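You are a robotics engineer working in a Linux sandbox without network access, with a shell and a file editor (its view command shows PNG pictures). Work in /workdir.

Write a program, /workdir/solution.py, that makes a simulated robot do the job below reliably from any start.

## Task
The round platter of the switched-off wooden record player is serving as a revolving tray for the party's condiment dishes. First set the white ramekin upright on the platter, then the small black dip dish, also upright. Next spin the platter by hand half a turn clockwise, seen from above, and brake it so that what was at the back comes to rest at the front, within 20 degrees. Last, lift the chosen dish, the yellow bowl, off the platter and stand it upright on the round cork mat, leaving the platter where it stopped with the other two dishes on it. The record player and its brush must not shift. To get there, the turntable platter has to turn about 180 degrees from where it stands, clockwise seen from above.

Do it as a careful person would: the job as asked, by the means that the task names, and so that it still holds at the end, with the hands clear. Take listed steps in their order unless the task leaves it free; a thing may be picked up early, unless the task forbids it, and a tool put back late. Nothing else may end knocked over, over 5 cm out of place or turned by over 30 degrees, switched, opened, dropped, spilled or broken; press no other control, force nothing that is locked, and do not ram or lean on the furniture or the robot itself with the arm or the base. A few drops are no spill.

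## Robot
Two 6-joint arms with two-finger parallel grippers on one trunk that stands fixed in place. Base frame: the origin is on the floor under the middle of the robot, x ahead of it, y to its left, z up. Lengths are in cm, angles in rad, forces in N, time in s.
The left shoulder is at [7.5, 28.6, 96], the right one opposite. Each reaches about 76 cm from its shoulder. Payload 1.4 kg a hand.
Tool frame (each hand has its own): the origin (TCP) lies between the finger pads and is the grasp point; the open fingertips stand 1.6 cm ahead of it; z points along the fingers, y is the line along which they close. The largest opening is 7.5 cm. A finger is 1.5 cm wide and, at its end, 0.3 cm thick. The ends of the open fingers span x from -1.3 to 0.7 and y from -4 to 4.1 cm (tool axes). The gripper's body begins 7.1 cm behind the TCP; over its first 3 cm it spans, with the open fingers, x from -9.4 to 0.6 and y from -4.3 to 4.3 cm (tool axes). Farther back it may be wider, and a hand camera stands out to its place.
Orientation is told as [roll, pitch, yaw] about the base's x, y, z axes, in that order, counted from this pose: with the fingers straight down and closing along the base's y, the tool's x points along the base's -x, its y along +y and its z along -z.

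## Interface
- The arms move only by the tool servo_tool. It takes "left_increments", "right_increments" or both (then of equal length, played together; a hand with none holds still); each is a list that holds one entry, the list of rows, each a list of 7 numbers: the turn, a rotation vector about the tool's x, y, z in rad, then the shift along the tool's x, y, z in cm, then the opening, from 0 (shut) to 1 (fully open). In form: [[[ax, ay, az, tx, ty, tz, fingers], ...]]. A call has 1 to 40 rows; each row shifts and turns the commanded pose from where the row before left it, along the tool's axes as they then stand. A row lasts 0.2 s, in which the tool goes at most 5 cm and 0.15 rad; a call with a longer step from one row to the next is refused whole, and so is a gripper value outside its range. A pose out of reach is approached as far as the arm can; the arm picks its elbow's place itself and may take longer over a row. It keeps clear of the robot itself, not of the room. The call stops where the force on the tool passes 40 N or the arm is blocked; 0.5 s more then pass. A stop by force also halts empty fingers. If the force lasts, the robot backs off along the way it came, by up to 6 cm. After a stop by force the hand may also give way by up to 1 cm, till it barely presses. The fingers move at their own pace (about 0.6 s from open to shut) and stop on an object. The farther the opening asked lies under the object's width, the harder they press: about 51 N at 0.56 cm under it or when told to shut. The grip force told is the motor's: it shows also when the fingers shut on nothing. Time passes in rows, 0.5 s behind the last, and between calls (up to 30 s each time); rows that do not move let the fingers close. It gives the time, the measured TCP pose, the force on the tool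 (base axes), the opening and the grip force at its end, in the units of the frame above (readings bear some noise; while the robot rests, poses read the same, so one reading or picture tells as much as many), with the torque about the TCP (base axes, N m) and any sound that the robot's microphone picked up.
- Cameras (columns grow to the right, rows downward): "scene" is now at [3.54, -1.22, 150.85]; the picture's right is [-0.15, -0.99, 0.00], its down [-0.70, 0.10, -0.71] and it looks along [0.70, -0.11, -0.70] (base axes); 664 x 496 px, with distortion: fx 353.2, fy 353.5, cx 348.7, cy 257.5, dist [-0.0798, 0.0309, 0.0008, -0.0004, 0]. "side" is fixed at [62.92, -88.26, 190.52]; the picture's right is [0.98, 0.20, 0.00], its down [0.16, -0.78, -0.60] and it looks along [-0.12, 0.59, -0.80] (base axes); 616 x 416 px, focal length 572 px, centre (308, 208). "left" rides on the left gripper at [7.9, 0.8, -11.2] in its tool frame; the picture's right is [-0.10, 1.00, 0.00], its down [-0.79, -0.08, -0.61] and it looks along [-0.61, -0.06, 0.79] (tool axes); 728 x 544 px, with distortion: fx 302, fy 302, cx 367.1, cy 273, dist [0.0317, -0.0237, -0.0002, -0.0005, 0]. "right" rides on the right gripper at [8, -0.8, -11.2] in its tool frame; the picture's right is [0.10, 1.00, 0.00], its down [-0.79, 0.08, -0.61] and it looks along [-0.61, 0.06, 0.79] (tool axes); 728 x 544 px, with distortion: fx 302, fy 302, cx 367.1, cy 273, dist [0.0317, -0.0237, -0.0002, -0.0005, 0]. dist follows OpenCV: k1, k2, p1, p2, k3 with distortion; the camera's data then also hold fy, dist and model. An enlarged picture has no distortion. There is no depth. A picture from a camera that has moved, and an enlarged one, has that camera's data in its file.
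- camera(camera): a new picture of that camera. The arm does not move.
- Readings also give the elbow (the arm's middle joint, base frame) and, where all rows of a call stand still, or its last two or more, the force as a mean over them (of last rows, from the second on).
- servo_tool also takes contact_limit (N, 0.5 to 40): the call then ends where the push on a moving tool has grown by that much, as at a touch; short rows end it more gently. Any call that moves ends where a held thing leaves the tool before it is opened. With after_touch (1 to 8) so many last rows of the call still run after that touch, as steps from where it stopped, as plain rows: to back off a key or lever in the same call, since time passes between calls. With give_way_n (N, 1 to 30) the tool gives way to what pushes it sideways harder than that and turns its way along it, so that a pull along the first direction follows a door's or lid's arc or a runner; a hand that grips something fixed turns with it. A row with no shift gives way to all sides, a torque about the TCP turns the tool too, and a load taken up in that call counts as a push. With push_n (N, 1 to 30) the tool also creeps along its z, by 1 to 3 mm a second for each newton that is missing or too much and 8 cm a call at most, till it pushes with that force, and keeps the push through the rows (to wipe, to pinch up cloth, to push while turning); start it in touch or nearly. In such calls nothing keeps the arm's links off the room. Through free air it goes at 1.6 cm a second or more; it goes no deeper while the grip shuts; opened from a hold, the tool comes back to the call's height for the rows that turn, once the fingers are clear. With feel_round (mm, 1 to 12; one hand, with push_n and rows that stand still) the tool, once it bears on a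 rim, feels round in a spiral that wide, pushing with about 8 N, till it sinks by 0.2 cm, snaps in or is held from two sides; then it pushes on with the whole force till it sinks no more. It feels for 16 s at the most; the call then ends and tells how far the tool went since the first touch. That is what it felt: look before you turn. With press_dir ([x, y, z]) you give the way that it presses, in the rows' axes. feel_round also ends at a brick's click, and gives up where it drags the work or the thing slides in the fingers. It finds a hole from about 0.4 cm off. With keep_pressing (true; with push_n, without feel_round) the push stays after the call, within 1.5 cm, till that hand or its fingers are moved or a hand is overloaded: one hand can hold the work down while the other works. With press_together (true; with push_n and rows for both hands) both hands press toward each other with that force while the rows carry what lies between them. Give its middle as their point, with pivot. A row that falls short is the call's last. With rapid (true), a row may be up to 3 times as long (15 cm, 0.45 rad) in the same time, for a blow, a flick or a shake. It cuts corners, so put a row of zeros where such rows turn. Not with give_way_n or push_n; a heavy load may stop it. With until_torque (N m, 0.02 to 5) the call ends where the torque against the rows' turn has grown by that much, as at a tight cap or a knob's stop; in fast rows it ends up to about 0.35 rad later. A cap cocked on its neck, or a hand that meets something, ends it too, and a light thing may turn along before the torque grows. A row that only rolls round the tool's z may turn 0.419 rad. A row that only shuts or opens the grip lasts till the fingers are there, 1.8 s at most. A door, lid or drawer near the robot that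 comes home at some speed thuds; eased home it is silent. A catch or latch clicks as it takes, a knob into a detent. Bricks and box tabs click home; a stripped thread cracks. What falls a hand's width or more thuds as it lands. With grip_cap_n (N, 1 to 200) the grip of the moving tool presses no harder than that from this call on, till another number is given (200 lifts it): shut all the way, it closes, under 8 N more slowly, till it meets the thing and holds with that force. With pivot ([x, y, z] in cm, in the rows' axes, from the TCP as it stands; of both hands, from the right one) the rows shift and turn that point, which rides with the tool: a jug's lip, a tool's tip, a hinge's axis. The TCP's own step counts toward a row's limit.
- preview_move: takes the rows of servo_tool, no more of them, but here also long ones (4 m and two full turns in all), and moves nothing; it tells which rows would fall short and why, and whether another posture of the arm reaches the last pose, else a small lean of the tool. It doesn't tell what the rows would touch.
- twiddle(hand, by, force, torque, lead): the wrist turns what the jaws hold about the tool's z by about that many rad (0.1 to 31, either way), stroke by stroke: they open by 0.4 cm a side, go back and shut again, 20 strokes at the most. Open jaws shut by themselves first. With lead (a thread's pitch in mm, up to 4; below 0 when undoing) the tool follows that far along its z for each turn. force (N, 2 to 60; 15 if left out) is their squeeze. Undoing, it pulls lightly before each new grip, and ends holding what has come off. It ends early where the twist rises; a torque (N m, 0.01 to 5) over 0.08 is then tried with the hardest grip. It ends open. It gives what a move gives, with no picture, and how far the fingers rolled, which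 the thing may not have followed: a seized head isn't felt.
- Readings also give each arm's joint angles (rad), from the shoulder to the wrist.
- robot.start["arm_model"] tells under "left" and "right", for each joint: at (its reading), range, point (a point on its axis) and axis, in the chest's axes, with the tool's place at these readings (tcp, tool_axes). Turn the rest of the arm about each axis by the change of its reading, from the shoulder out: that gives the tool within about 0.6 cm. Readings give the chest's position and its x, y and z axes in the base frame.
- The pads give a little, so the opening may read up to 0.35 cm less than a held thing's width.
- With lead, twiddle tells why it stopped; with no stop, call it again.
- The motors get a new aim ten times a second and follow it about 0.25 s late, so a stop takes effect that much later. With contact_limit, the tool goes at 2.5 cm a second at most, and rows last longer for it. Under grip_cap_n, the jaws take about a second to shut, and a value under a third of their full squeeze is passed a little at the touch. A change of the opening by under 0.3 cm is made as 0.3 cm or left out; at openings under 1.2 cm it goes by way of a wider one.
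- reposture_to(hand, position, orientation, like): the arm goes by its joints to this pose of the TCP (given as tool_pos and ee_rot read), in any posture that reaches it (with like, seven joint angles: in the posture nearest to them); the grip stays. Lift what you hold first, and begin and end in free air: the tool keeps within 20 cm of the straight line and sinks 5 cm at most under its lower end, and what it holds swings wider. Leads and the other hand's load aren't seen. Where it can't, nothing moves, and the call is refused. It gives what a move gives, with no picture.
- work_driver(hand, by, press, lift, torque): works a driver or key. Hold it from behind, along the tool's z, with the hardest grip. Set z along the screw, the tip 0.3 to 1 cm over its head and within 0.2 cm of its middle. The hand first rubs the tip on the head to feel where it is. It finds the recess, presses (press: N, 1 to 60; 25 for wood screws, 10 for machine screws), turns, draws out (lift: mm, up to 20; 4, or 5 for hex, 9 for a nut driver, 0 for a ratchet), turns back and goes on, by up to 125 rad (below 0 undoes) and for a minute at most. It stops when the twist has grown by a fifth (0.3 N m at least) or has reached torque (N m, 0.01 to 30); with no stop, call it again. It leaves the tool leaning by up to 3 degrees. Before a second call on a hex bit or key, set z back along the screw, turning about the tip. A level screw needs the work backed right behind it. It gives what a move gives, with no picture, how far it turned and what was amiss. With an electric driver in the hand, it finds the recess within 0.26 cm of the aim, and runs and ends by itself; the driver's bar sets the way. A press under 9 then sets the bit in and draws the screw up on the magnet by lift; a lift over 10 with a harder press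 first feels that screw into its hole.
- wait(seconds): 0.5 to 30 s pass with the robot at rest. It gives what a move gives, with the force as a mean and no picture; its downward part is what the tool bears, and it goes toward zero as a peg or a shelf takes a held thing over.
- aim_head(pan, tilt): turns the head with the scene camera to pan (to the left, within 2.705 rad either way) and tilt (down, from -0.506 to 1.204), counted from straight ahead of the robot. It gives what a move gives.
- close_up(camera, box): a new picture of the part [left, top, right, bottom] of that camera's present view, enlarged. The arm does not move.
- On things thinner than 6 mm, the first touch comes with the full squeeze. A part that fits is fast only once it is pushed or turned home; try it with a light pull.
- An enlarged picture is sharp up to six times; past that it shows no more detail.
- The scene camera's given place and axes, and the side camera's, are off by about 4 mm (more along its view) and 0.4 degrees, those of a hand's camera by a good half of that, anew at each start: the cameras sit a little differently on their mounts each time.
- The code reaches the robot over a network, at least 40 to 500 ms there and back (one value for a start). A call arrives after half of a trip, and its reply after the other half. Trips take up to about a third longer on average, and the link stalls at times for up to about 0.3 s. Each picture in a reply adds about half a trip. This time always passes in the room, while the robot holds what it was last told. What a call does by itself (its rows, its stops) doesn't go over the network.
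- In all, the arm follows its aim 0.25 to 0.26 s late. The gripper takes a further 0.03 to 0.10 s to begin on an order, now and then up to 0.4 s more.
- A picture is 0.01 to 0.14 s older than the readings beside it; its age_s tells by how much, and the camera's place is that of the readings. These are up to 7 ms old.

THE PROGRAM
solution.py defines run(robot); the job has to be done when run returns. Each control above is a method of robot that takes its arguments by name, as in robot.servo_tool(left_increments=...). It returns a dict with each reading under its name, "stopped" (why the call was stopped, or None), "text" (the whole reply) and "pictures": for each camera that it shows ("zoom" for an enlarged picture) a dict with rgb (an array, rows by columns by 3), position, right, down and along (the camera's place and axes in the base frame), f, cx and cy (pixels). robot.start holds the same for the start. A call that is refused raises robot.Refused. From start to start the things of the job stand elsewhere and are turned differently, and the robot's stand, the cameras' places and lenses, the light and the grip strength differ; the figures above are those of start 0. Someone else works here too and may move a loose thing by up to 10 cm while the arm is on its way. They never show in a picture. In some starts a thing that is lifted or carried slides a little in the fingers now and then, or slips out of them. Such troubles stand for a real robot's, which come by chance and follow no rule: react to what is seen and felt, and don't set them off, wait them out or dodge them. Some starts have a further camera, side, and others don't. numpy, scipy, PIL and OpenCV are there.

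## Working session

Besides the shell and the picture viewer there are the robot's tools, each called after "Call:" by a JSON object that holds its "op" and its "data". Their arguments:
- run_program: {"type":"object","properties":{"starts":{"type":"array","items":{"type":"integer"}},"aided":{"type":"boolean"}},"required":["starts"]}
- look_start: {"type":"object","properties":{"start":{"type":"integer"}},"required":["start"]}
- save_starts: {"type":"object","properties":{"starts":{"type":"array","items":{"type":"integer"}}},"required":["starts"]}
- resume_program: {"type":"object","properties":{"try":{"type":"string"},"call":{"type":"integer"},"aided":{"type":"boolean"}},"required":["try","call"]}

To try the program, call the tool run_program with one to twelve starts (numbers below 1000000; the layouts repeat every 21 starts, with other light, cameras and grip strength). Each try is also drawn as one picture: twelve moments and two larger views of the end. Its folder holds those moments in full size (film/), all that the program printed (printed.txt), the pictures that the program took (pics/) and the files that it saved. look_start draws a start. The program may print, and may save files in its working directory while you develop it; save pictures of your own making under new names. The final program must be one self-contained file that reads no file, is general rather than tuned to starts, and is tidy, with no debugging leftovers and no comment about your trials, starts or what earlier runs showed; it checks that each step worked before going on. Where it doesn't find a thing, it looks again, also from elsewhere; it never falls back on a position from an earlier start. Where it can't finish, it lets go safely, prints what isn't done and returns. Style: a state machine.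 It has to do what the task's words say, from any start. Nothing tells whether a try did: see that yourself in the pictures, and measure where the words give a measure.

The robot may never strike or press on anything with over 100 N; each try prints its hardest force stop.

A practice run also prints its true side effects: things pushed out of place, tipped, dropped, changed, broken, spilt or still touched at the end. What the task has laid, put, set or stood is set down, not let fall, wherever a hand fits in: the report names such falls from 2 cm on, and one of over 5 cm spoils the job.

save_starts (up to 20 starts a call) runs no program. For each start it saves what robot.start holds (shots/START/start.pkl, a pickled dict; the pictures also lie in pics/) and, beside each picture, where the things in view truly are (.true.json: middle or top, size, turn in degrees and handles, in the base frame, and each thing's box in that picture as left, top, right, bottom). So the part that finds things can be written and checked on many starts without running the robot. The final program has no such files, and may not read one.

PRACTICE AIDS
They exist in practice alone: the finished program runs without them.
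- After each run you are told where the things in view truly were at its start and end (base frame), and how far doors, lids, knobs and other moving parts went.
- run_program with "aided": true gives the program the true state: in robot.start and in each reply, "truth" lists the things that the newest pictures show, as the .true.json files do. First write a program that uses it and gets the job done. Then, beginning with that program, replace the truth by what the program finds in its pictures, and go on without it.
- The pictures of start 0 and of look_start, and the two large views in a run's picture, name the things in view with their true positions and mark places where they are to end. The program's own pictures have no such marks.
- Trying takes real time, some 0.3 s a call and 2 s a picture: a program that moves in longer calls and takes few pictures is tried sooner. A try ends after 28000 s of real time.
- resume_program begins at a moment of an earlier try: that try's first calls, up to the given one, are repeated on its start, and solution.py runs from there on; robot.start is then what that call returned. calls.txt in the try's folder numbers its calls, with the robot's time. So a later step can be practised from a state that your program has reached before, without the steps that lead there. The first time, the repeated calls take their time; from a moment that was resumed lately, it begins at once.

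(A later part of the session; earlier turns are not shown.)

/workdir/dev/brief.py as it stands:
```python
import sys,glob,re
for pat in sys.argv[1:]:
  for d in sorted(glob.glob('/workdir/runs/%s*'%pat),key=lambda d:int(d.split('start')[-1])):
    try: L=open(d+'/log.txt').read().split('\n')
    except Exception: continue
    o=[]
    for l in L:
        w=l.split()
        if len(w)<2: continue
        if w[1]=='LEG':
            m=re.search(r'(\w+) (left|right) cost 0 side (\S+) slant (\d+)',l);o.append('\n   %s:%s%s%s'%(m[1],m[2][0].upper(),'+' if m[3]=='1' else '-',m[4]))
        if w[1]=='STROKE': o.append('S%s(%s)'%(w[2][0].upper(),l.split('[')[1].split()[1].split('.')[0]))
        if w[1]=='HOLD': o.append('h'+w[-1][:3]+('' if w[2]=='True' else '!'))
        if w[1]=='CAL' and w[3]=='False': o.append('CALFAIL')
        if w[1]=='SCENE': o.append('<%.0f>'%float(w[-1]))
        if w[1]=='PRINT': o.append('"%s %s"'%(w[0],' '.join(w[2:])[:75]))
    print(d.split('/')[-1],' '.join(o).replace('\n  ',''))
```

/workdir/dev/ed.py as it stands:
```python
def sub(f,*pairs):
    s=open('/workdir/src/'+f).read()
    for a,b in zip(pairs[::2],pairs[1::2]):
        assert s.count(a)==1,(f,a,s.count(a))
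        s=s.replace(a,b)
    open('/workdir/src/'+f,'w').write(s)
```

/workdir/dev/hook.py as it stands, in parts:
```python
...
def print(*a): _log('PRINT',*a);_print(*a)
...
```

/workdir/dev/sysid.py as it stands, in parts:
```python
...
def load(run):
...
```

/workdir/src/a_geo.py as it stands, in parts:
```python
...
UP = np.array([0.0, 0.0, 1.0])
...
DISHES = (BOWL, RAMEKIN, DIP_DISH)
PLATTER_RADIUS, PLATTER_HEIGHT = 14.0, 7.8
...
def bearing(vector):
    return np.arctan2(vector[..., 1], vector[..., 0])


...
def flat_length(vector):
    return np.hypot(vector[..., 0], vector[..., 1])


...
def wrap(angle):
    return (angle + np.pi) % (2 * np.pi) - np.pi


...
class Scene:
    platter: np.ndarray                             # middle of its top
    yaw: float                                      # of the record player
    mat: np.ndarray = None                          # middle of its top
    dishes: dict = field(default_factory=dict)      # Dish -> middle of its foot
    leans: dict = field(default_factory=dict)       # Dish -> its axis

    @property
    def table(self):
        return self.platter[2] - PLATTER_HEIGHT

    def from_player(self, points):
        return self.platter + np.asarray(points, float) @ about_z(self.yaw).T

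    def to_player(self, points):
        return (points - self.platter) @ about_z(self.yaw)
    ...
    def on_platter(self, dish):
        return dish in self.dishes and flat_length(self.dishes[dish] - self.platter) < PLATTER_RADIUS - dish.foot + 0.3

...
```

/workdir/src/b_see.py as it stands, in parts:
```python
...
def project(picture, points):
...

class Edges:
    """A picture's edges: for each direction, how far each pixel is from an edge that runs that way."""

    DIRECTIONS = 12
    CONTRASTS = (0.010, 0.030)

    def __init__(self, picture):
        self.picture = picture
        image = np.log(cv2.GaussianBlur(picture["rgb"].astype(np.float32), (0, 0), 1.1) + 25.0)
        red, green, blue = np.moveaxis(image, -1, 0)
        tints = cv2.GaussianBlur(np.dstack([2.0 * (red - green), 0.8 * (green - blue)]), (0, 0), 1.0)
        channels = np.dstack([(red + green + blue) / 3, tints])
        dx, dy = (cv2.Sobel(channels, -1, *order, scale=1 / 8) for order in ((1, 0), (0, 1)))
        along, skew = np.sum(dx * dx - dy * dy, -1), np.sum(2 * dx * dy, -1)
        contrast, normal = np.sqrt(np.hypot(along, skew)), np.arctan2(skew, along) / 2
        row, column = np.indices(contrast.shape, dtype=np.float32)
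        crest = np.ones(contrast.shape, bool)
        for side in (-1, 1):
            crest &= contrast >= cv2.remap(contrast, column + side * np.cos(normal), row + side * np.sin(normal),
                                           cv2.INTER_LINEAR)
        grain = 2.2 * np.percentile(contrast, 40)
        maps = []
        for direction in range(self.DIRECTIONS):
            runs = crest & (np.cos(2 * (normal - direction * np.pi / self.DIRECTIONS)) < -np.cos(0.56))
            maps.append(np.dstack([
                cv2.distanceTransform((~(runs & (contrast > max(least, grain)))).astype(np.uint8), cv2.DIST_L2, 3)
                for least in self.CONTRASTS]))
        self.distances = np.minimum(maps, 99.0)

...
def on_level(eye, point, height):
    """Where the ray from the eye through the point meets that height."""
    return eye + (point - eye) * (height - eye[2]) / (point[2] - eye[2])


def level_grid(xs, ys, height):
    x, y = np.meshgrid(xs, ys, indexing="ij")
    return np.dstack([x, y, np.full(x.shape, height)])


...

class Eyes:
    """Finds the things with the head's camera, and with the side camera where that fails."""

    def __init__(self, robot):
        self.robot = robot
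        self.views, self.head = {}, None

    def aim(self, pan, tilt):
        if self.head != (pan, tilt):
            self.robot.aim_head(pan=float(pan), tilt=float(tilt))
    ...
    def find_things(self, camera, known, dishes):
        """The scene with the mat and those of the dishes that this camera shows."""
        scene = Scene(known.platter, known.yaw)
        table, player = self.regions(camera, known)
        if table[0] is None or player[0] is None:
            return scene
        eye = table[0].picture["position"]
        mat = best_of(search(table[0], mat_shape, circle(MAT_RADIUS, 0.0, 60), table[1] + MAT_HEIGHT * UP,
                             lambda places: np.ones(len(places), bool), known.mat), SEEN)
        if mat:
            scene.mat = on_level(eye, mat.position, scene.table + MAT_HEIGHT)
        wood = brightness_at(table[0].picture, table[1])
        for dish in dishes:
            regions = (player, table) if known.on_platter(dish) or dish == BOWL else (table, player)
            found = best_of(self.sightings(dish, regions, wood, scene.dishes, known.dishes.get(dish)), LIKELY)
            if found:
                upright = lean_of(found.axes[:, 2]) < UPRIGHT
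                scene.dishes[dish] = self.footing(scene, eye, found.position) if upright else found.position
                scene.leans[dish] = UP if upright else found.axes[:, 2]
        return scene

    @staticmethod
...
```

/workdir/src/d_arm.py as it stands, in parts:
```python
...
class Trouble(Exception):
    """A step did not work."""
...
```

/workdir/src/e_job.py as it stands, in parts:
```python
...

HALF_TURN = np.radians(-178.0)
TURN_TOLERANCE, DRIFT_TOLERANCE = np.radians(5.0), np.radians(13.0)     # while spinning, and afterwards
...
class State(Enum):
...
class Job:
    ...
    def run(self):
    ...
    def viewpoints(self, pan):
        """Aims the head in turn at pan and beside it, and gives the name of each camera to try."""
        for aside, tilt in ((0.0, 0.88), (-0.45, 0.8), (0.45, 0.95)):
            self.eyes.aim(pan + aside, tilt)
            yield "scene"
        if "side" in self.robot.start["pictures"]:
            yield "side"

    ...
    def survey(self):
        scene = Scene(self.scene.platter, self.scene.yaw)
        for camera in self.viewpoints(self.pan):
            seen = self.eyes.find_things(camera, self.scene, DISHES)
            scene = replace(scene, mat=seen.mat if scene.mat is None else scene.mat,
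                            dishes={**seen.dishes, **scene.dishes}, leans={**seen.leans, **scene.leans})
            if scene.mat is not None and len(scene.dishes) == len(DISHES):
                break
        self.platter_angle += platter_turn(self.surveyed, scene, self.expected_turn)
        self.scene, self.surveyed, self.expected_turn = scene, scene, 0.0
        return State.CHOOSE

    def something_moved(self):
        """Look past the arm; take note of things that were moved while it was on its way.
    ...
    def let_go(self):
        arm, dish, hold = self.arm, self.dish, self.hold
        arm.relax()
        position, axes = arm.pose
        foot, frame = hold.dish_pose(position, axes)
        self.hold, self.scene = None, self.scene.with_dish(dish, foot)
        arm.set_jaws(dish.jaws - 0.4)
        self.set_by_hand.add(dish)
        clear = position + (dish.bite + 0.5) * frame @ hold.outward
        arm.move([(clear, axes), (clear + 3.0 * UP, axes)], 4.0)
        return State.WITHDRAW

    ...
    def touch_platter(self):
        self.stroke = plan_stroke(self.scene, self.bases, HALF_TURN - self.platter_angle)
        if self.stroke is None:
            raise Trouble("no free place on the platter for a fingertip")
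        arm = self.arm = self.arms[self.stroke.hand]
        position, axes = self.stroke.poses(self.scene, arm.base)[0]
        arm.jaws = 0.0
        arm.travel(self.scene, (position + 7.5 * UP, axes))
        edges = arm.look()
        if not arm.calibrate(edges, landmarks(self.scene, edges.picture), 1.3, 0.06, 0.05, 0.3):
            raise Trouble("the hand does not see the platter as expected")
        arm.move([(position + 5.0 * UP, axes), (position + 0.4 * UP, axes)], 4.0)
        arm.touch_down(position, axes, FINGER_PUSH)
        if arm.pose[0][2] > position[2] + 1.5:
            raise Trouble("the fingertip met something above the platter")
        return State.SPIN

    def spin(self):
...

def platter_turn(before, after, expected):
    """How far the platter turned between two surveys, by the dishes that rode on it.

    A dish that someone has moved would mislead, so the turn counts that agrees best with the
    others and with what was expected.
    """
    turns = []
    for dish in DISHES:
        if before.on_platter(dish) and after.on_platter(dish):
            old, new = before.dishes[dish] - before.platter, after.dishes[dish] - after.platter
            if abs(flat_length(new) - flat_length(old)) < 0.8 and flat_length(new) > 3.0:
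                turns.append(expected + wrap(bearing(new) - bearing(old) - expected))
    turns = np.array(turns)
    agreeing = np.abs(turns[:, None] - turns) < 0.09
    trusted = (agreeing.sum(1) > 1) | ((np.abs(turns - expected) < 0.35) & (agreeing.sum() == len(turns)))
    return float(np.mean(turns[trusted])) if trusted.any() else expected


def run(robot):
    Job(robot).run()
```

```bash
cd /workdir && cp -r src /tmp/src_ctx3 && cat > /tmp/e.py <<'EOF'
exec(open('/workdir/dev/ed.py').read())
sub('a_geo.py',
'''    leans: dict = field(default_factory=dict)       # Dish -> its axis
''','''    leans: dict = field(default_factory=dict)       # Dish -> its axis
    grain: np.ndarray = None                        # of the platter's top
''')
sub('b_see.py',
'''class Edges:
''','''def blurred(image, width):
    return cv2.GaussianBlur(image.astype(np.float32), (0, 0), width)


class Edges:
''',
'''np.log(cv2.GaussianBlur(picture["rgb"].astype(np.float32), (0, 0), 1.1) + 25.0)''','''np.log(blurred(picture["rgb"], 1.1) + 25.0)''',
'''cv2.GaussianBlur(np.dstack([2.0 * (red - green), 0.8 * (green - blue)]), (0, 0), 1.0)''','''blurred(np.dstack([2.0 * (red - green), 0.8 * (green - blue)]), 1.0)''',
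'''        grain = 2.2 * np.percentile(contrast, 40)''','''        noise = 2.2 * np.percentile(contrast, 40)''',
'''max(least, grain)''','''max(least, noise)''',
'''class Eyes:
''','''def platter_grain(picture, scene):
    """The faint mottling of the platter's bare top, as from straight above; shadows' edges are damped."""
    grid = scene.platter + level_grid(*[np.linspace(-13.0, 13.0, 131)] * 2, 0.0)
    radius = flat_length(grid - scene.platter)
    bare = (radius > 1.5) & (radius < PLATTER_RADIUS - 1.0)
    for dish, foot in scene.dishes.items():
        for middle in (foot, foot + dish.height * UP):
            bare &= flat_length(grid - on_level(picture["position"], middle, scene.platter[2])) > dish.radius + 1.0
    top = np.log(cv2.remap(blurred(picture["rgb"].mean(-1), 1.0), project(picture, grid), None, cv2.INTER_LINEAR) + 5.0)
    fine, coarse = (blurred(top * bare, width) / (blurred(bare, width) + 1e-6) for width in (1.2, 4.0))
    grain = (fine - coarse) * bare
    power = blurred(grain ** 2, 2.5)
    usual = np.percentile(power[bare], 35) + 1e-12
    return np.clip(grain / (2 * np.sqrt(usual)) / (1 + (power / (3 * usual)) ** 2), -1, 1)


def grain_turn(before, after, hints):
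    """The turn that lays one grain best on the other; the hints are favoured."""
    angles = np.radians(np.arange(-180.0, 180.0))
    middle = tuple((size - 1) / 2 for size in before.shape)
    turned = np.array([cv2.warpAffine(before, cv2.getRotationMatrix2D(middle, degrees, 1.0), before.shape)
                       for degrees in np.degrees(angles)])
    shared = np.tensordot(turned ** 2, after != 0) * np.tensordot(turned != 0, after ** 2)
    likeness = np.tensordot(turned, after) / np.sqrt(shared + 1e-12)
    hinted = np.abs(wrap(angles[:, None] - hints)).min(1) < 0.05
    return angles[np.argmax(likeness + 0.1 * hinted)]


def platter_turn(before, after, expected):
    """How far the platter turned between two surveys, counter-clockwise.

    The dishes that rode on it tell that, where they agree with each other or with what was
    expected.  Else someone may have moved one, and the platter's own grain decides.
    """
    turns = []
    for dish in DISHES:
        if before.on_platter(dish) and after.on_platter(dish):
            old, new = before.dishes[dish] - before.platter, after.dishes[dish] - after.platter
            if abs(flat_length(new) - flat_length(old)) < 0.8 and flat_length(new) > 3.0:
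                turns.append(expected + wrap(bearing(new) - bearing(old) - expected))
    turns = np.array(turns)
    for trusted in (np.sum(np.abs(turns[:, None] - turns) < 0.09, 1) > 1, np.abs(turns - expected) < 0.12):
        if trusted.any():
            return float(turns[trusted].mean())
    if before.grain is None or after.grain is None:
        return expected
    return expected + wrap(grain_turn(before.grain, after.grain, np.r_[turns, expected]) - expected)


class Eyes:
''',
'''                scene.leans[dish] = UP if upright else found.axes[:, 2]
''','''                scene.leans[dish] = UP if upright else found.axes[:, 2]
        scene.grain = platter_grain(player[0].picture, scene)
''')
s=open('/workdir/src/e_job.py').read()
a=s.index('def platter_turn(');b=s.index('def run(robot):')
open('/workdir/src/e_job.py','w').write(s[:a]+s[b:])
sub('e_job.py',
'HALF_TURN = np.radians(-178.0)','HALF_TURN = -np.pi',
'''        scene = Scene(self.scene.platter, self.scene.yaw)
        for camera in self.viewpoints(self.pan):
            seen = self.eyes.find_things(camera, self.scene, DISHES)
''','''        scene = None
        for camera in self.viewpoints(self.pan):
            seen = self.eyes.find_things(camera, self.scene, DISHES)
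            scene = scene or seen
''',
'''            raise Trouble("the fingertip met something above the platter")
        return State.SPIN
''','''            raise Trouble("the fingertip met something above the platter")
        return State.BRAKE if self.something_moved() else State.SPIN
''')
EOF
python3 /tmp/e.py && sh build.sh && cat > dev/tex2.py <<'EOF'
exec(open('/workdir/dev/lib.py').read())
A=pickle.load(open('/tmp/tex.pkl','rb'))
E0=[];E1=[];E2=[]
for name,L in A:
    G=[platter_grain(p,Scene(s['platter'],s['yaw'],s['mat'],{d:s['dishes'][d.name] for d in DISHES})) for p,s,a in L]
    for i in range(len(L)-1):
        t=np.radians(L[i+1][2]-L[i][2]);t0=time.time()
        E0.append(wrap(grain_turn(G[i],G[i+1],np.array([t+1.5]))-t))
        E1.append(wrap(grain_turn(G[i],G[i+1],np.array([t,t+1.5,0]))-t))
        E2.append(wrap(grain_turn(G[i],G[i+1],np.array([0.]))-t))
print(time.time()-t0,len(E0),[np.sum(np.abs(E)>.1) for E in (E0,E1,E2)],np.degrees(np.std(np.array(E1)[np.abs(E1)<.1])))
EOF
python3 dev/tex2.py; python3 dev/brief.py 024; grep -n "SCENE\|->\|PRINT" runs/024_start8/log.txt | cut -c1-220 | sed -n 1,80p
```

```text
0.18372750282287598 88 [np.int64(2), np.int64(1), np.int64(2)] 0.5818113319177792
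024_start8 <0>  ramekin:R-58 h2.6 h2.6 h2.5 <-4>  dish:R-47 h1.5 h1.5 h1.0 <-3> SL(-54) CALFAIL "146.0 TOUCH_PLATTER: the hand does not see the platter as expected" <-105> SL(-73) <-180>  bowl:R-40 h2.1 h2.0 h1.9 <-178> "259.1 Done; the platter has turned 178 degrees."
024_start21 <0>  ramekin:R-58 h2.8 h2.8 h2.6 <-0>  dish:R-47 h1.6 h1.6 h1.6 <0> SL(-33) <-34> SL(-88) <-120> SL(-57) <-179>  bowl:R-40 h2.2 h2.1 h2.1 <-177> "272.8 Done; the platter has turned 177 degrees."
024_start22 <0>  ramekin:L-32 h3.1 h3.1 h2.9 <-0>  dish:L+53 h1.5 h1.3 h1.4 <-0> SL(-122) <-116> SL(-61) <-179>  bowl:L+32 h1.8 h1.8 h1.7 CALFAIL <-178>  bowl:R-32 h2.3 h2.3 h2.3 <-179> "300.4 Done; the platter has turned 179 degrees."
024_start23 <0>  ramekin:L-47 h3.0 h2.9 h3.0 <-0>  dish:R-53 h1.5 h1.5 h1.5 <-0> SL(-177) <-180>  bowl:R-53 h2.1 h2.0 h1.9 <-180> "243.4 Done; the platter has turned 180 degrees."
024_start24 <0>  ramekin:L-40 CALFAIL "30.1 APPROACH: the white ramekin is not under the fingers" <-0>  ramekin:R-32 h3.1 h3.0 h3.0 <-0>  ramekin:R-63 h2.1 h2.1 h1.9 <-0>  dish:L+53 h1.5 h1.6 h1.6 <-0> SL(-177) <-173>  bowl:R-53 h2.1 h2.1 h2.0 <-173> "319.6 Done; the platter has turned 173 degrees."
024_start25 <0>  ramekin:R-63 h2.2! "37.4 The white ramekin has slid in the fingers; it is set down and taken anew." <-0>  ramekin:R-63 h2.2 h2.1 h2.1 <-3>  dish:R-53 h1.9 h1.8 h1.7 <-3> SL(-32) <-37> SL(-86) <-116> SL(-61) <-177>  bowl:R-53 h2.1 h2.1 h1.9 <-176> "323.4 Done; the platter has turned 176 degrees."
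3:   7.3 -> SURVEY
4:   7.3 SCENE [ 63.19  14.17  81.4 ] yaw -0.0 mat [ 70.07 -23.39  74.8 ] bowl [ 70.48  11.59  81.4 ] 0; ramekin [ 49.71 -27.68  73.6 ] 0; dish [ 56.77 -40.82  73.6 ] 0; angle 0.0
5:   7.3 -> CHOOSE
7:   7.3 -> APPROACH
14:  29.8 -> GRASP
17:  35.1 -> LIFT
22:  38.8 -> HOIST
26:  43.1 -> CARRY
32:  50.6 -> SET_DOWN
38:  64.4 -> LET_GO
42:  70.4 -> WITHDRAW
44:  77.3 -> SURVEY
45:  77.3 SCENE [ 63.19  14.17  81.4 ] yaw -0.0 mat [ 70.01 -23.38  74.8 ] bowl [ 70.35  11.13  81.4 ] 0; ramekin [ 55.16  16.19  81.4 ] 0; dish [ 56.74 -40.77  73.6 ] 0; angle -3.5
46:  77.3 -> CHOOSE
48:  77.3 -> APPROACH
55:  90.5 -> GRASP
58:  95.6 -> LIFT
64: 100.4 -> HOIST
68: 104.8 -> CARRY
74: 112.6 -> SET_DOWN
78: 126.3 -> LET_GO
82: 131.9 -> WITHDRAW
84: 138.4 -> SURVEY
85: 138.4 SCENE [ 63.19  14.17  81.4 ] yaw -0.0 mat [ 70.06 -23.38  74.8 ] bowl [ 70.41  11.25  81.4 ] 0; ramekin [ 55.11  16.09  81.4 ] 0; dish [ 58.79   7.12  81.4 ] 0; angle -2.6
86: 138.4 -> CHOOSE
87: 138.4 -> TOUCH_PLATTER
92: 146.0 PRINT TOUCH_PLATTER: the hand does not see the platter as expected
96: 152.5 -> WITHDRAW
98: 157.8 -> SURVEY
99: 157.8 SCENE [ 63.19  14.17  81.4 ] yaw -0.0 mat [ 70.01 -23.38  74.8 ] bowl [ 58.76   7.46  81.4 ] 0; ramekin [ 69.62  16.4   81.4 ] 0; dish [ 57.33  20.03  81.4 ] 0; angle -104.9
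100: 157.8 -> CHOOSE
101: 157.8 -> TOUCH_PLATTER
109: 174.4 -> SPIN
111: 179.4 -> BRAKE
116: 186.5 -> WITHDRAW
118: 191.9 -> SURVEY
119: 191.9 SCENE [ 63.19  14.17  81.4 ] yaw -0.0 mat [ 70.05 -23.38  74.8 ] bowl [ 55.54  16.53  81.4 ] 0; ramekin [ 66.98   8.5   81.4 ] 0; dish [ 67.33  21.4   81.4 ] 0; angle -179.5
120: 191.9 -> CHOOSE
122: 191.9 -> APPROACH
129: 214.4 -> GRASP
132: 219.8 -> LIFT
138: 224.7 -> HOIST
142: 228.2 -> CARRY
148: 236.2 -> SET_DOWN
153: 247.4 -> LET_GO
157: 254.0 -> WITHDRAW
159: 259.1 -> SURVEY
160: 259.1 SCENE [ 63.19  14.17  81.4 ] yaw -0.0 mat [ 70.05 -23.4   74.8 ] bowl [ 69.8  -23.21  74.8 ] 0; ramekin [ 67.12   8.6   81.4 ] 0; dish [ 67.33  21.56  81.4 ] 0; angle -178.5
161: 259.1 -> CHOOSE
162: 259.1 -> REPORT
163: 259.1 PRINT Done; the platter has turned 178 degrees.
164: 259.1 -> DONE
```

```bash
cd /workdir && ls runs/024_start8 && cat runs/024_start8/printed.txt; sed -n 86,99p runs/024_start8/log.txt | cut -c1-250; grep -n "" runs/024_start8/calls.txt | sed -n 1,3p; ls runs/024_start8/film runs/024_start8/pics | head -80
```

```text
calls.txt
film
film.png
log.txt
out.pkl
pics
printed.txt
solution.py
TOUCH_PLATTER: the hand does not see the platter as expected
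Done; the platter has turned 178 degrees.
 138.4 -> CHOOSE
 138.4 -> TOUCH_PLATTER
 138.4 STROKE left 11.5 [204.   -54.8   40.11  34.38]
 146.0        l rows 21 [ 52.03   9.54  90.62] Fz -0.6 open 0.0 45.4  err [-0.1   0.16  0.11] 0.2
 146.0    fit#84 calibrate<touch_platter sup 0.28 d [-0.31 -0.09  1.74] rot [-2.11 -0.85  0.49]
 146.0    CAL left False shift [ 0.  0.  0.] twist [ 0.  0.  0.]
 146.0 PRINT TOUCH_PLATTER: the hand does not see the platter as expected
 149.2        l rows 1 [ 52.06   9.53  90.63] Fz -0.4 open 0.0 44.7 
 150.9        l rows 4 [ 52.77   9.24  91.51] Fz -1.0 open 0.0 44.9  bear 1.65 rose 0.88 load 0.12
 152.5        l rows 4 [ 52.63   9.27  92.35] Fz -2.7 open 0.0 45.2  err [-0.14  0.03 -0.16] 0.2
 152.5 -> WITHDRAW
 157.8        l rows 22 [ 25.2   46.09  99.13] Fz 2.3 open 0.0 45.3  err [ 0.08 -0.02  0.12] 0.1
 157.8 -> SURVEY
 157.8 SCENE [ 63.19  14.17  81.4 ] yaw -0.0 mat [ 70.01 -23.38  74.8 ] bowl [ 58.76   7.46  81.4 ] 0; ramekin [ 69.62  16.4   81.4 ] 0; dish [ 57.33  20.03  81.4 ] 0; angle -104.9
1:1 4.1 s servo_tool
2:2 7.3 s servo_tool
3:3 8.7 s aim_head
runs/024_start8/film:
00_0s.png
01_13s.png
02_30s.png
03_51s.png
04_70s.png
05_91s.png
06_101s.png
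07_132s.png
08_158s.png
09_192s.png
10_218s.png
11_260s.png

runs/024_start8/pics:
000_left.json
000_left.png
000_right.json
000_right.png
000_scene.json
000_scene.png
000_side.json
000_side.png
005_scene.json
005_scene.png
006_zoom.json
006_zoom.png
008_scene.json
008_scene.png
009_zoom.json
009_zoom.png
010_zoom.json
010_zoom.png
013_right.json
013_right.png
014_zoom.json
014_zoom.png
015_zoom.json
015_zoom.png
018_right.json
018_right.png
024_right.json
024_right.png
027_right.json
027_right.png
030_right.json
030_right.png
031_zoom.json
031_zoom.png
032_zoom.json
032_zoom.png
046_zoom.json
046_zoom.png
047_zoom.json
047_zoom.png
050_right.json
050_right.png
051_zoom.json
051_zoom.png
052_zoom.json
052_zoom.png
055_right.json
055_right.png
062_right.json
062_right.png
065_right.json
065_right.png
068_right.json
068_right.png
069_zoom.json
069_zoom.png
070_zoom.json
070_zoom.png
080_zoom.json
080_zoom.png
081_zoom.json
081_zoom.png
084_left.json
084_left.png
091_zoom.json
```

Call:
{"op": "run_program", "data": {"starts": [26,27,28,29,30,31]}}

```text
start 26: the program ran to its end; ended at 302 s after 150 calls; force stops 0; side effects: none; picture: runs/025_start26/film.png
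truly, at the start (base frame, cm): ramekin middle [52.0, -7.0, 76.1], turned 90.0 degrees; turntable mat top [63.0, 24.5, 81.8], turned 90.0 degrees; dip dish middle [50.8, -17.9, 75.2], turned 150.0 degrees; turntable platter middle [63.0, 24.5, 81.0], turned to -0.0 degrees (shut 0.0, open 360.0); olive bowl middle [70.5, 22.0, 84.0], turned 90.0 degrees; cork record rest middle [72.0, -17.9, 74.6], turned -123.0 degrees; record brush middle [61.1, 48.8, 76.1], turned -144.0 degrees; record player middle [63.0, 20.0, 78.4], turned -90.0 degrees; record speed dial middle [50.5, 3.5, 80.9], turned to 0.0 degrees (shut 0.0, open 120.0); cue lever middle [67.3, 0.5, 83.9], turned to 59.9 degrees (shut 0.0, open 60.0); tone arm middle [69.3, 4.5, 84.5], turned to 0.0 degrees (shut 0.0, open 28.0)
truly, at the end (base frame, cm): ramekin middle [65.3, 17.1, 83.9], turned -40.0 degrees; turntable mat top [63.0, 24.5, 81.8], turned -91.0 degrees; dip dish middle [70.7, 27.0, 83.0], turned 19.0 degrees; turntable platter middle [63.0, 24.5, 81.0], turned to 180.7 degrees (shut 0.0, open 360.0); olive bowl middle [72.5, -17.7, 77.4], turned -145.0 degrees; cork record rest middle [72.0, -17.9, 74.6], turned -123.0 degrees; record brush middle [61.1, 48.8, 76.1], turned -144.0 degrees; record player middle [63.0, 20.0, 78.4], turned -90.0 degrees; diffuser key middle [62.3, -57.0, 76.4], slid to -0.0 (shut 0.0, open 0.3)
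truly, parts that move: turntable platter turns from 0 (shut) to 360 (open) degrees: -0 at the start, -0 to 181.1 on the way, 180.7 at the end; record speed dial turns from 0 (shut) to 120 (open) degrees: 0 at the start, 0 to 0 on the way, 0 at the end; cue lever turns from 0 (shut) to 60 (open) degrees: 59.9 at the start, 59.3 to 59.9 on the way, 59.3 at the end; tone arm turns from 0 (shut) to 28 (open) degrees: 0 at the start, 0 to 0 on the way, 0 at the end; diffuser key slides from 0 (shut) to 3 (open) mm: -0 at the start, -0 to -0 on the way, -0 at the end; arm lift slides from 0 (shut) to 8 (open) mm: 8 at the start, 7.9 to 8 on the way, 7.9 at the end; sideboard top drawer slides from 0 (shut) to 288 (open) mm: 0 at the start, 0 to 0 on the way, 0 at the end; sideboard third drawer slides from 0 (shut) to 288 (open) mm: 0 at the start, 0 to 0 on the way, 0 at the end
Done; the platter has turned 180 degrees.

start 27: the program ran to its end; ended at 339 s after 141 calls; force stops 0; side effects: none; picture: runs/025_start27/film.png
truly, at the start (base frame, cm): ramekin middle [55.4, -17.6, 76.1], turned 76.0 degrees; turntable mat top [68.0, 14.5, 81.8], turned 90.0 degrees; dip dish middle [55.2, -34.5, 75.2], turned 150.0 degrees; turntable platter middle [68.0, 14.5, 81.0], turned to -0.0 degrees (shut 0.0, open 360.0); olive bowl middle [75.5, 12.0, 84.0], turned 90.0 degrees; cork record rest middle [75.8, -27.2, 74.6], turned -19.0 degrees; record brush middle [56.7, 37.4, 76.1], turned -176.0 degrees; record player middle [68.0, 10.0, 78.4], turned -90.0 degrees; record speed dial middle [55.5, -6.5, 80.9], turned to 0.0 degrees (shut 0.0, open 120.0)
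truly, at the end (base frame, cm): ramekin middle [74.7, 9.0, 83.9], turned -84.0 degrees; turntable mat top [68.0, 14.5, 81.8], turned -91.0 degrees; dip dish middle [75.5, 19.8, 83.0], turned 8.0 degrees; turntable platter middle [68.0, 14.5, 81.0], turned to 181.4 degrees (shut 0.0, open 360.0); olive bowl middle [75.9, -27.5, 77.4], turned -125.0 degrees; cork record rest middle [75.8, -27.2, 74.6], turned -19.0 degrees; record brush middle [56.7, 37.4, 76.1], turned -176.0 degrees; record player middle [68.0, 10.0, 78.4], turned -90.0 degrees
truly, parts that move: turntable platter turns from 0 (shut) to 360 (open) degrees: -0 at the start, -0 to 181.4 on the way, 181.4 at the end; record speed dial turns from 0 (shut) to 120 (open) degrees: 0 at the start, 0 to 0 on the way, 0 at the end; cue lever turns from 0 (shut) to 60 (open) degrees: 59.9 at the start, 59 to 59.9 on the way, 59 at the end; tone arm turns from 0 (shut) to 28 (open) degrees: 0 at the start, 0 to 0 on the way, 0 at the end; arm lift slides from 0 (shut) to 8 (open) mm: 8 at the start, 7.9 to 8 on the way, 7.9 at the end; sideboard top drawer slides from 0 (shut) to 288 (open) mm: 0 at the start, 0 to 0 on the way, 0 at the end; sideboard third drawer slides from 0 (shut) to 288 (open) mm: 0 at the start, 0 to 0 on the way, 0 at the end; diffuser key slides from 0 (shut) to 3 (open) mm: -0 at the start, -0 to -0 on the way, -0 at the end
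Done; the platter has turned 181 degrees.

start 28: the program ran to its end; ended at 251 s after 123 calls; force stops 0; side effects: none; picture: runs/025_start28/film.png
truly, at the start (base frame, cm): ramekin middle [52.0, -12.0, 76.1], turned 90.0 degrees; turntable mat top [63.0, 19.5, 81.8], turned 90.0 degrees; dip dish middle [50.6, -23.6, 75.2], turned -99.0 degrees; turntable platter middle [63.0, 19.5, 81.0], turned to -0.0 degrees (shut 0.0, open 360.0); olive bowl middle [70.5, 17.0, 84.0], turned 90.0 degrees; cork record rest middle [70.0, -18.0, 74.6], turned 90.0 degrees; record brush middle [50.4, 43.4, 76.1], turned -29.0 degrees; record player middle [63.0, 15.0, 78.4], turned -90.0 degrees; record speed dial middle [50.5, -1.5, 80.9], turned to 0.0 degrees (shut 0.0, open 120.0); cue lever middle [67.3, -4.5, 83.9], turned to 59.9 degrees (shut 0.0, open 60.0); tone arm middle [69.3, -0.5, 84.5], turned to 0.0 degrees (shut 0.0, open 28.0); diffuser key middle [62.3, -62.0, 76.4], slid to -0.0 (shut 0.0, open 0.3)
truly, at the end (base frame, cm): ramekin middle [67.9, 13.2, 83.9], turned -54.0 degrees; turntable mat top [63.0, 19.5, 81.8], turned -90.0 degrees; dip dish middle [69.6, 24.9, 83.0], turned 93.0 degrees; turntable platter middle [63.0, 19.5, 81.0], turned to 180.4 degrees (shut 0.0, open 360.0); olive bowl middle [70.0, -17.7, 77.4], turned -120.0 degrees; cork record rest middle [70.0, -18.0, 74.6], turned 90.0 degrees; record brush middle [50.4, 43.4, 76.1], turned -29.0 degrees; record player middle [63.0, 15.0, 78.4], turned -90.0 degrees; diffuser key middle [62.3, -62.0, 76.4], slid to -0.0 (shut 0.0, open 0.3)
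truly, parts that move: turntable platter turns from 0 (shut) to 360 (open) degrees: -0 at the start, -0 to 181.1 on the way, 180.4 at the end; record speed dial turns from 0 (shut) to 120 (open) degrees: 0 at the start, 0 to 0 on the way, 0 at the end; cue lever turns from 0 (shut) to 60 (open) degrees: 59.9 at the start, 59.4 to 59.9 on the way, 59.4 at the end; tone arm turns from 0 (shut) to 28 (open) degrees: 0 at the start, 0 to 0 on the way, 0 at the end; diffuser key slides from 0 (shut) to 3 (open) mm: -0 at the start, -0 to -0 on the way, -0 at the end; arm lift slides from 0 (shut) to 8 (open) mm: 8 at the start, 7.9 to 8 on the way, 7.9 at the end; sideboard top drawer slides from 0 (shut) to 288 (open) mm: 0 at the start, 0 to 0 on the way, 0 at the end; sideboard third drawer slides from 0 (shut) to 288 (open) mm: 0 at the start, 0 to 0 on the way, 0 at the end
Done; the platter has turned 180 degrees.

start 29: the program ran to its end; ended at 307 s after 155 calls; force stops 0; side effects: none; picture: runs/025_start29/film.png
truly, at the start (base frame, cm): ramekin middle [49.6, -27.3, 76.1], turned -148.0 degrees; turntable mat top [63.0, 14.5, 81.8], turned 90.0 degrees; dip dish middle [56.7, -40.5, 75.2], turned -79.0 degrees; turntable platter middle [63.0, 14.5, 81.0], turned to -0.0 degrees (shut 0.0, open 360.0); olive bowl middle [70.5, 12.0, 84.0], turned 90.0 degrees; cork record rest middle [70.0, -23.0, 74.6], turned 90.0 degrees; record brush middle [58.1, 38.7, 76.1], turned -37.0 degrees; record player middle [63.0, 10.0, 78.4], turned -90.0 degrees; record speed dial middle [50.5, -6.5, 80.9], turned to 0.0 degrees (shut 0.0, open 120.0)
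truly, at the end (base frame, cm): ramekin middle [70.2, 13.8, 83.9], turned 53.0 degrees; turntable mat top [63.0, 14.5, 81.8], turned -93.0 degrees; dip dish middle [65.9, 22.5, 83.0], turned 109.0 degrees; turntable platter middle [63.0, 14.5, 81.0], turned to 183.5 degrees (shut 0.0, open 360.0); olive bowl middle [69.4, -22.8, 77.4], turned -123.0 degrees; cork record rest middle [70.0, -23.0, 74.6], turned 90.0 degrees; record brush middle [58.1, 38.7, 76.1], turned -37.0 degrees; record player middle [63.0, 10.0, 78.4], turned -90.0 degrees
truly, parts that move: turntable platter turns from 0 (shut) to 360 (open) degrees: -0 at the start, -0 to 183.6 on the way, 183.5 at the end; record speed dial turns from 0 (shut) to 120 (open) degrees: 0 at the start, 0 to 0 on the way, 0 at the end; sideboard top drawer slides from 0 (shut) to 288 (open) mm: 0 at the start, 0 to 0 on the way, 0 at the end; cue lever turns from 0 (shut) to 60 (open) degrees: 59.9 at the start, 59.2 to 59.9 on the way, 59.2 at the end; tone arm turns from 0 (shut) to 28 (open) degrees: 0 at the start, 0 to 0 on the way, 0 at the end; arm lift slides from 0 (shut) to 8 (open) mm: 8 at the start, 7.9 to 8 on the way, 7.9 at the end; diffuser key slides from 0 (shut) to 3 (open) mm: -0 at the start, -0 to -0 on the way, -0 at the end; sideboard third drawer slides from 0 (shut) to 288 (open) mm: 0 at the start, 0 to 0 on the way, 0 at the end
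Done; the platter has turned 182 degrees.

start 30: the program ran to its end; ended at 235 s after 107 calls; force stops 0; side effects: none; picture: runs/025_start30/film.png
truly, at the start (base frame, cm): ramekin middle [50.7, -13.2, 76.1], turned -175.0 degrees; turntable mat top [63.0, 19.5, 81.8], turned 90.0 degrees; dip dish middle [49.7, -26.1, 75.2], turned 115.0 degrees; turntable platter middle [63.0, 19.5, 81.0], turned to -0.0 degrees (shut 0.0, open 360.0); olive bowl middle [70.5, 17.0, 84.0], turned 90.0 degrees; cork record rest middle [71.6, -23.4, 74.6], turned -32.0 degrees; record brush middle [57.4, 43.8, 76.1], turned 20.0 degrees; record player middle [63.0, 15.0, 78.4], turned -90.0 degrees; record speed dial middle [50.5, -1.5, 80.9], turned to 0.0 degrees (shut 0.0, open 120.0); cue lever middle [67.3, -4.5, 83.9], turned to 59.9 degrees (shut 0.0, open 60.0); tone arm middle [69.3, -0.5, 84.5], turned to 0.0 degrees (shut 0.0, open 28.0)
truly, at the end (base frame, cm): ramekin middle [68.5, 14.1, 83.9], turned 53.0 degrees; turntable mat top [63.0, 19.5, 81.8], turned -86.0 degrees; dip dish middle [69.2, 25.0, 83.0], turned -47.0 degrees; turntable platter middle [63.0, 19.5, 81.0], turned to 176.2 degrees (shut 0.0, open 360.0); olive bowl middle [71.6, -23.4, 77.4], turned -127.0 degrees; cork record rest middle [71.6, -23.4, 74.6], turned -32.0 degrees; record brush middle [57.4, 43.8, 76.1], turned 20.0 degrees; record player middle [63.0, 15.0, 78.4], turned -90.0 degrees
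truly, parts that move: turntable platter turns from 0 (shut) to 360 (open) degrees: -0 at the start, -0.9 to 177.1 on the way, 176.2 at the end; record speed dial turns from 0 (shut) to 120 (open) degrees: 0 at the start, 0 to 0 on the way, 0 at the end; cue lever turns from 0 (shut) to 60 (open) degrees: 59.9 at the start, 59.4 to 59.9 on the way, 59.4 at the end; tone arm turns from 0 (shut) to 28 (open) degrees: 0 at the start, 0 to 0 on the way, 0 at the end; arm lift slides from 0 (shut) to 8 (open) mm: 8 at the start, 7.9 to 8 on the way, 7.9 at the end; sideboard top drawer slides from 0 (shut) to 288 (open) mm: 0 at the start, 0 to 0 on the way, 0 at the end; sideboard third drawer slides from 0 (shut) to 288 (open) mm: 0 at the start, 0 to 0 on the way, 0 at the end; diffuser key slides from 0 (shut) to 3 (open) mm: -0 at the start, -0 to -0 on the way, -0 at the end
Done; the platter has turned 176 degrees.

start 31: the program ran to its end; ended at 226 s after 107 calls; force stops 0; side effects: none; picture: runs/025_start31/film.png
truly, at the start (base frame, cm): ramekin middle [52.0, -12.0, 76.1], turned 90.0 degrees; turntable mat top [63.0, 19.5, 81.8], turned 90.0 degrees; dip dish middle [52.2, -25.2, 75.2], turned -46.0 degrees; turntable platter middle [63.0, 19.5, 81.0], turned to -0.0 degrees (shut 0.0, open 360.0); olive bowl middle [70.5, 17.0, 84.0], turned 90.0 degrees; cork record rest middle [70.6, -28.0, 74.6], turned 100.0 degrees; record brush middle [63.9, 43.3, 76.1], turned 179.0 degrees; record player middle [63.0, 15.0, 78.4], turned -90.0 degrees; record speed dial middle [50.5, -1.5, 80.9], turned to 0.0 degrees (shut 0.0, open 120.0); cue lever middle [67.3, -4.5, 83.9], turned to 59.9 degrees (shut 0.0, open 60.0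); tone arm middle [69.3, -0.5, 84.5], turned to 0.0 degrees (shut 0.0, open 28.0)
truly, at the end (base frame, cm): ramekin middle [67.6, 13.3, 83.9], turned -52.0 degrees; turntable mat top [63.0, 19.5, 81.8], turned -87.0 degrees; dip dish middle [69.4, 24.9, 83.0], turned 151.0 degrees; turntable platter middle [63.0, 19.5, 81.0], turned to 176.5 degrees (shut 0.0, open 360.0); olive bowl middle [70.5, -27.9, 77.4], turned -127.0 degrees; cork record rest middle [70.6, -28.0, 74.6], turned 100.0 degrees; record brush middle [63.9, 43.3, 76.1], turned 179.0 degrees; record player middle [63.0, 15.0, 78.4], turned -90.0 degrees
truly, parts that move: turntable platter turns from 0 (shut) to 360 (open) degrees: -0 at the start, -0 to 176.5 on the way, 176.5 at the end; record speed dial turns from 0 (shut) to 120 (open) degrees: 0 at the start, 0 to 0 on the way, 0 at the end; cue lever turns from 0 (shut) to 60 (open) degrees: 59.9 at the start, 59.4 to 59.9 on the way, 59.4 at the end; tone arm turns from 0 (shut) to 28 (open) degrees: 0 at the start, 0 to 0 on the way, 0 at the end; arm lift slides from 0 (shut) to 8 (open) mm: 8 at the start, 7.9 to 8 on the way, 7.9 at the end; sideboard top drawer slides from 0 (shut) to 288 (open) mm: 0 at the start, 0 to 0 on the way, 0 at the end; sideboard third drawer slides from 0 (shut) to 288 (open) mm: 0 at the start, 0 to 0 on the way, 0 at the end; diffuser key slides from 0 (shut) to 3 (open) mm: -0 at the start, -0 to -0 on the way, -0 at the end
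Done; the platter has turned 176 degrees.
```

```bash
cd /workdir; python3 dev/brief.py 025; cat dev/fits.py
```

```text
025_start26 <0>  ramekin:L-32 h2.7 h2.8 h2.6 <-4>  dish:L+47 h1.6 h1.6 h1.6 <-4> SL(-120) <-120> SL(-60) <-180>  bowl:L+32 h2.0 h2.0 h1.9 <-180>  bowl:R-32 h1.7 h2.0 h1.9 <-180> "300.9 Done; the platter has turned 180 degrees."
025_start27 <0>  ramekin:L-63 h2.0 h1.9 h2.0 <-1>  dish:R-53 h1.3 h1.5 h1.6 <-1> SL(-56) <-53> SL(-126) <-170> SL(-10) <-181>  bowl:R-53 h2.1 h1.9 h1.9 <-181> "337.1 Done; the platter has turned 181 degrees."
025_start28 <0>  ramekin:L-40 h3.1 h3.2 h3.3 <-1>  dish:R-53 h1.6 h1.5 h1.5 <-2> SL(-88) <-89> SL(-91) <-180>  bowl:R-53 h1.7 h1.6 h1.5 <-180> "250.3 Done; the platter has turned 180 degrees."
025_start29 <0>  ramekin:R-58 h2.6 h2.6 h2.7 <-6>  dish:R-47 h2.0 h1.9 h1.9 <-5> SL(-32) <-40> SL(-54) <-97> SL(-31) <-129> SL(-51) <-182>  bowl:R-40 h2.3 h2.2 h2.2 <-182> "306.6 Done; the platter has turned 182 degrees."
025_start30 <0>  ramekin:L-40 h2.7 h2.6 h2.6 <-0>  dish:R-53 h1.7 h1.6 h1.4 <-0> SL(-179) <-177>  bowl:R-53 h1.9 h1.9 h1.9 <-176> "234.4 Done; the platter has turned 176 degrees."
025_start31 <0>  ramekin:L-40 h3.1 h3.2 h3.1 <-2>  dish:R-53 h1.5 h1.5 h1.5 <-3> SL(-177) <-175>  bowl:R-53 h1.6 h1.6 h1.6 <-176> "225.1 Done; the platter has turned 176 degrees."
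# usage: fits.py run_folder idx...   (or substring of who)
exec(open('/workdir/dev/lib.py').read())
o=pickle.load(open(sys.argv[1]+'/out.pkl','rb'))
sel=[]
crop=True
for a in sys.argv[2:]:
    if a=='full': crop=False
    elif a.isdigit(): sel.append(int(a))
    else: sel+=[i for i,f in enumerate(o['fits']) if a in f['who']]
grid([draw(o['pics'][o['fits'][i]['pic']],[o['fits'][i]['fit']],crop=crop,size=(520,390),text='%d %s %.2f'%(i,o['fits'][i]['who'],o['fits'][i]['support'])) for i in sel],cols=min(3,len(sel)))
```

View /workdir/runs/025_start29/film.png

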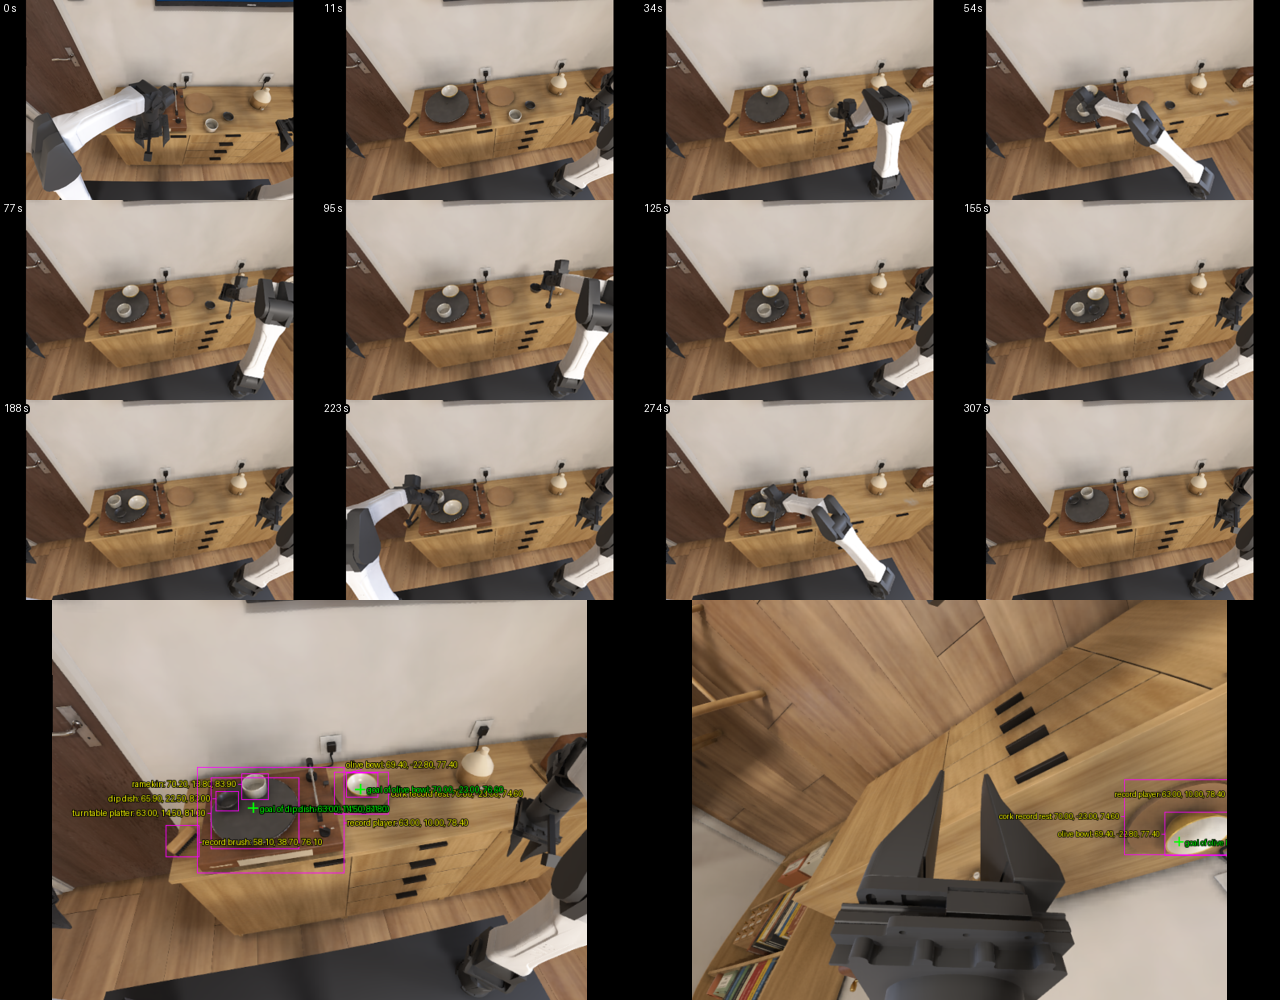

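```bash
cd /workdir && grep -n "fit#11[0-9]\|CAL\|LEG\|SCENE" runs/024_start22/log.txt | tail -22 | cut -c1-230; python3 dev/fits.py runs/024_start22 116 full; python3 -m pyflakes src/*.py 2>&1 | head -3; awk 'length>120{print FILENAME": "FNR": "length}' src/*.py
```

```text
40:  51.1    CAL left True shift [ 0.09 -0.75 -0.75] twist [ 2.57  4.04 -2.86]
52:  68.9 SCENE [ 62.56  24.39  81.9 ] yaw 0.2 mat [ 69.46 -16.38  75.3 ] bowl [ 69.98  21.91  81.9 ] 0; ramekin [ 61.23  32.19  81.9 ] 0; dish [ 50.   -22.24  74.1 ] 0; angle -0.3
54:  68.9 LEG black dip dish left cost 0 side 1 slant 53 take 60 put 98 [ 54.56  24.95  81.9 ]
58:  80.6    CAL left True shift [ 0.44  1.39 -1.29] twist [ 5.93  1.43 -2.68]
61:  86.8    CAL left True shift [ 0.55  1.2  -1.69] twist [ 5.3   0.52 -2.64]
80: 106.8    CAL left True shift [-0.38 -0.38 -1.3 ] twist [ 2.57  2.98 -0.78]
92: 127.1 SCENE [ 62.56  24.39  81.9 ] yaw 0.2 mat [ 69.44 -16.38  75.3 ] bowl [ 69.96  21.91  81.9 ] 0; ramekin [ 61.16  32.17  81.9 ] 0; dish [ 54.12  25.03  81.9 ] 0; angle -0.1
98: 134.0    CAL left True shift [-0.38  0.4  -0.63] twist [ 2.55  2.48 -2.7 ]
114: 161.8 SCENE [ 62.56  24.39  81.9 ] yaw 0.2 mat [ 69.46 -16.38  75.3 ] bowl [ 56.95  18.73  81.9 ] 0; ramekin [ 70.23  22.35  81.9 ] 0; dish [ 67.    31.55  81.9 ] 0; angle -116.4
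120: 168.7    CAL left True shift [-0.54 -0.42 -0.46] twist [ 1.37  2.98 -0.77]
134: 191.2 SCENE [ 62.56  24.39  81.9 ] yaw 0.2 mat [ 69.46 -16.37  75.3 ] bowl [ 54.97  26.78  81.9 ] 0; ramekin [ 64.19  16.74  81.9 ] 0; dish [ 71.06  23.82  81.9 ] 0; angle -179.0
136: 191.2 LEG yellow bowl left cost 0 side 1 slant 32 take 128 put 82 [ 51.08 -17.89  74.1 ]
140: 197.9    CAL left True shift [-0.59 -0.4  -0.82] twist [ 1.79  4.55 -0.78]
143: 202.1    CAL left True shift [-0.49 -0.39 -1.01] twist [ 1.16  4.64 -0.81]
161: 221.7    fit#116 calibrate<carry sup 0.64 d [ 2.84 -1.05 -1.19] rot [-0.61  2.37 -0.88]
162: 221.7    CAL left False shift [-0.49 -0.39 -1.01] twist [ 1.16  4.64 -0.81]
175: 247.5 SCENE [ 62.56  24.39  81.9 ] yaw 0.2 mat [ 69.46 -16.37  75.3 ] bowl [ 51.78 -16.4   74.1 ] 0; ramekin [ 64.23  16.76  81.9 ] 0; dish [ 70.9   23.93  81.9 ] 0; angle -178.5
177: 247.5 LEG yellow bowl right cost 0 side -1 slant 32 take 248 put 248 [ 69.46 -16.37  75.3 ]
181: 256.6    CAL right True shift [-0.4  -0.51  0.86] twist [ 2.4   0.02  0.  ]
184: 263.1    CAL right True shift [-0.49 -0.42  0.83] twist [ 2.66  0.33 -0.01]
203: 279.1    CAL right True shift [-0.53 -0.05  0.4 ] twist [ 2.42  0.34 -1.44]
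218: 300.4 SCENE [ 62.56  24.39  81.9 ] yaw 0.2 mat [ 69.48 -16.38  75.3 ] bowl [ 69.26 -16.4   75.3 ] 0; ramekin [ 64.21  16.74  81.9 ] 0; dish [ 70.93  23.81  81.9 ] 0; angle -178.9
python3.13: No module named pyflakes
src/c_plan.py: 261: 122
src/c_plan.py: 268: 124
src/d_arm.py: 148: 124
src/e_job.py: 319: 121
```

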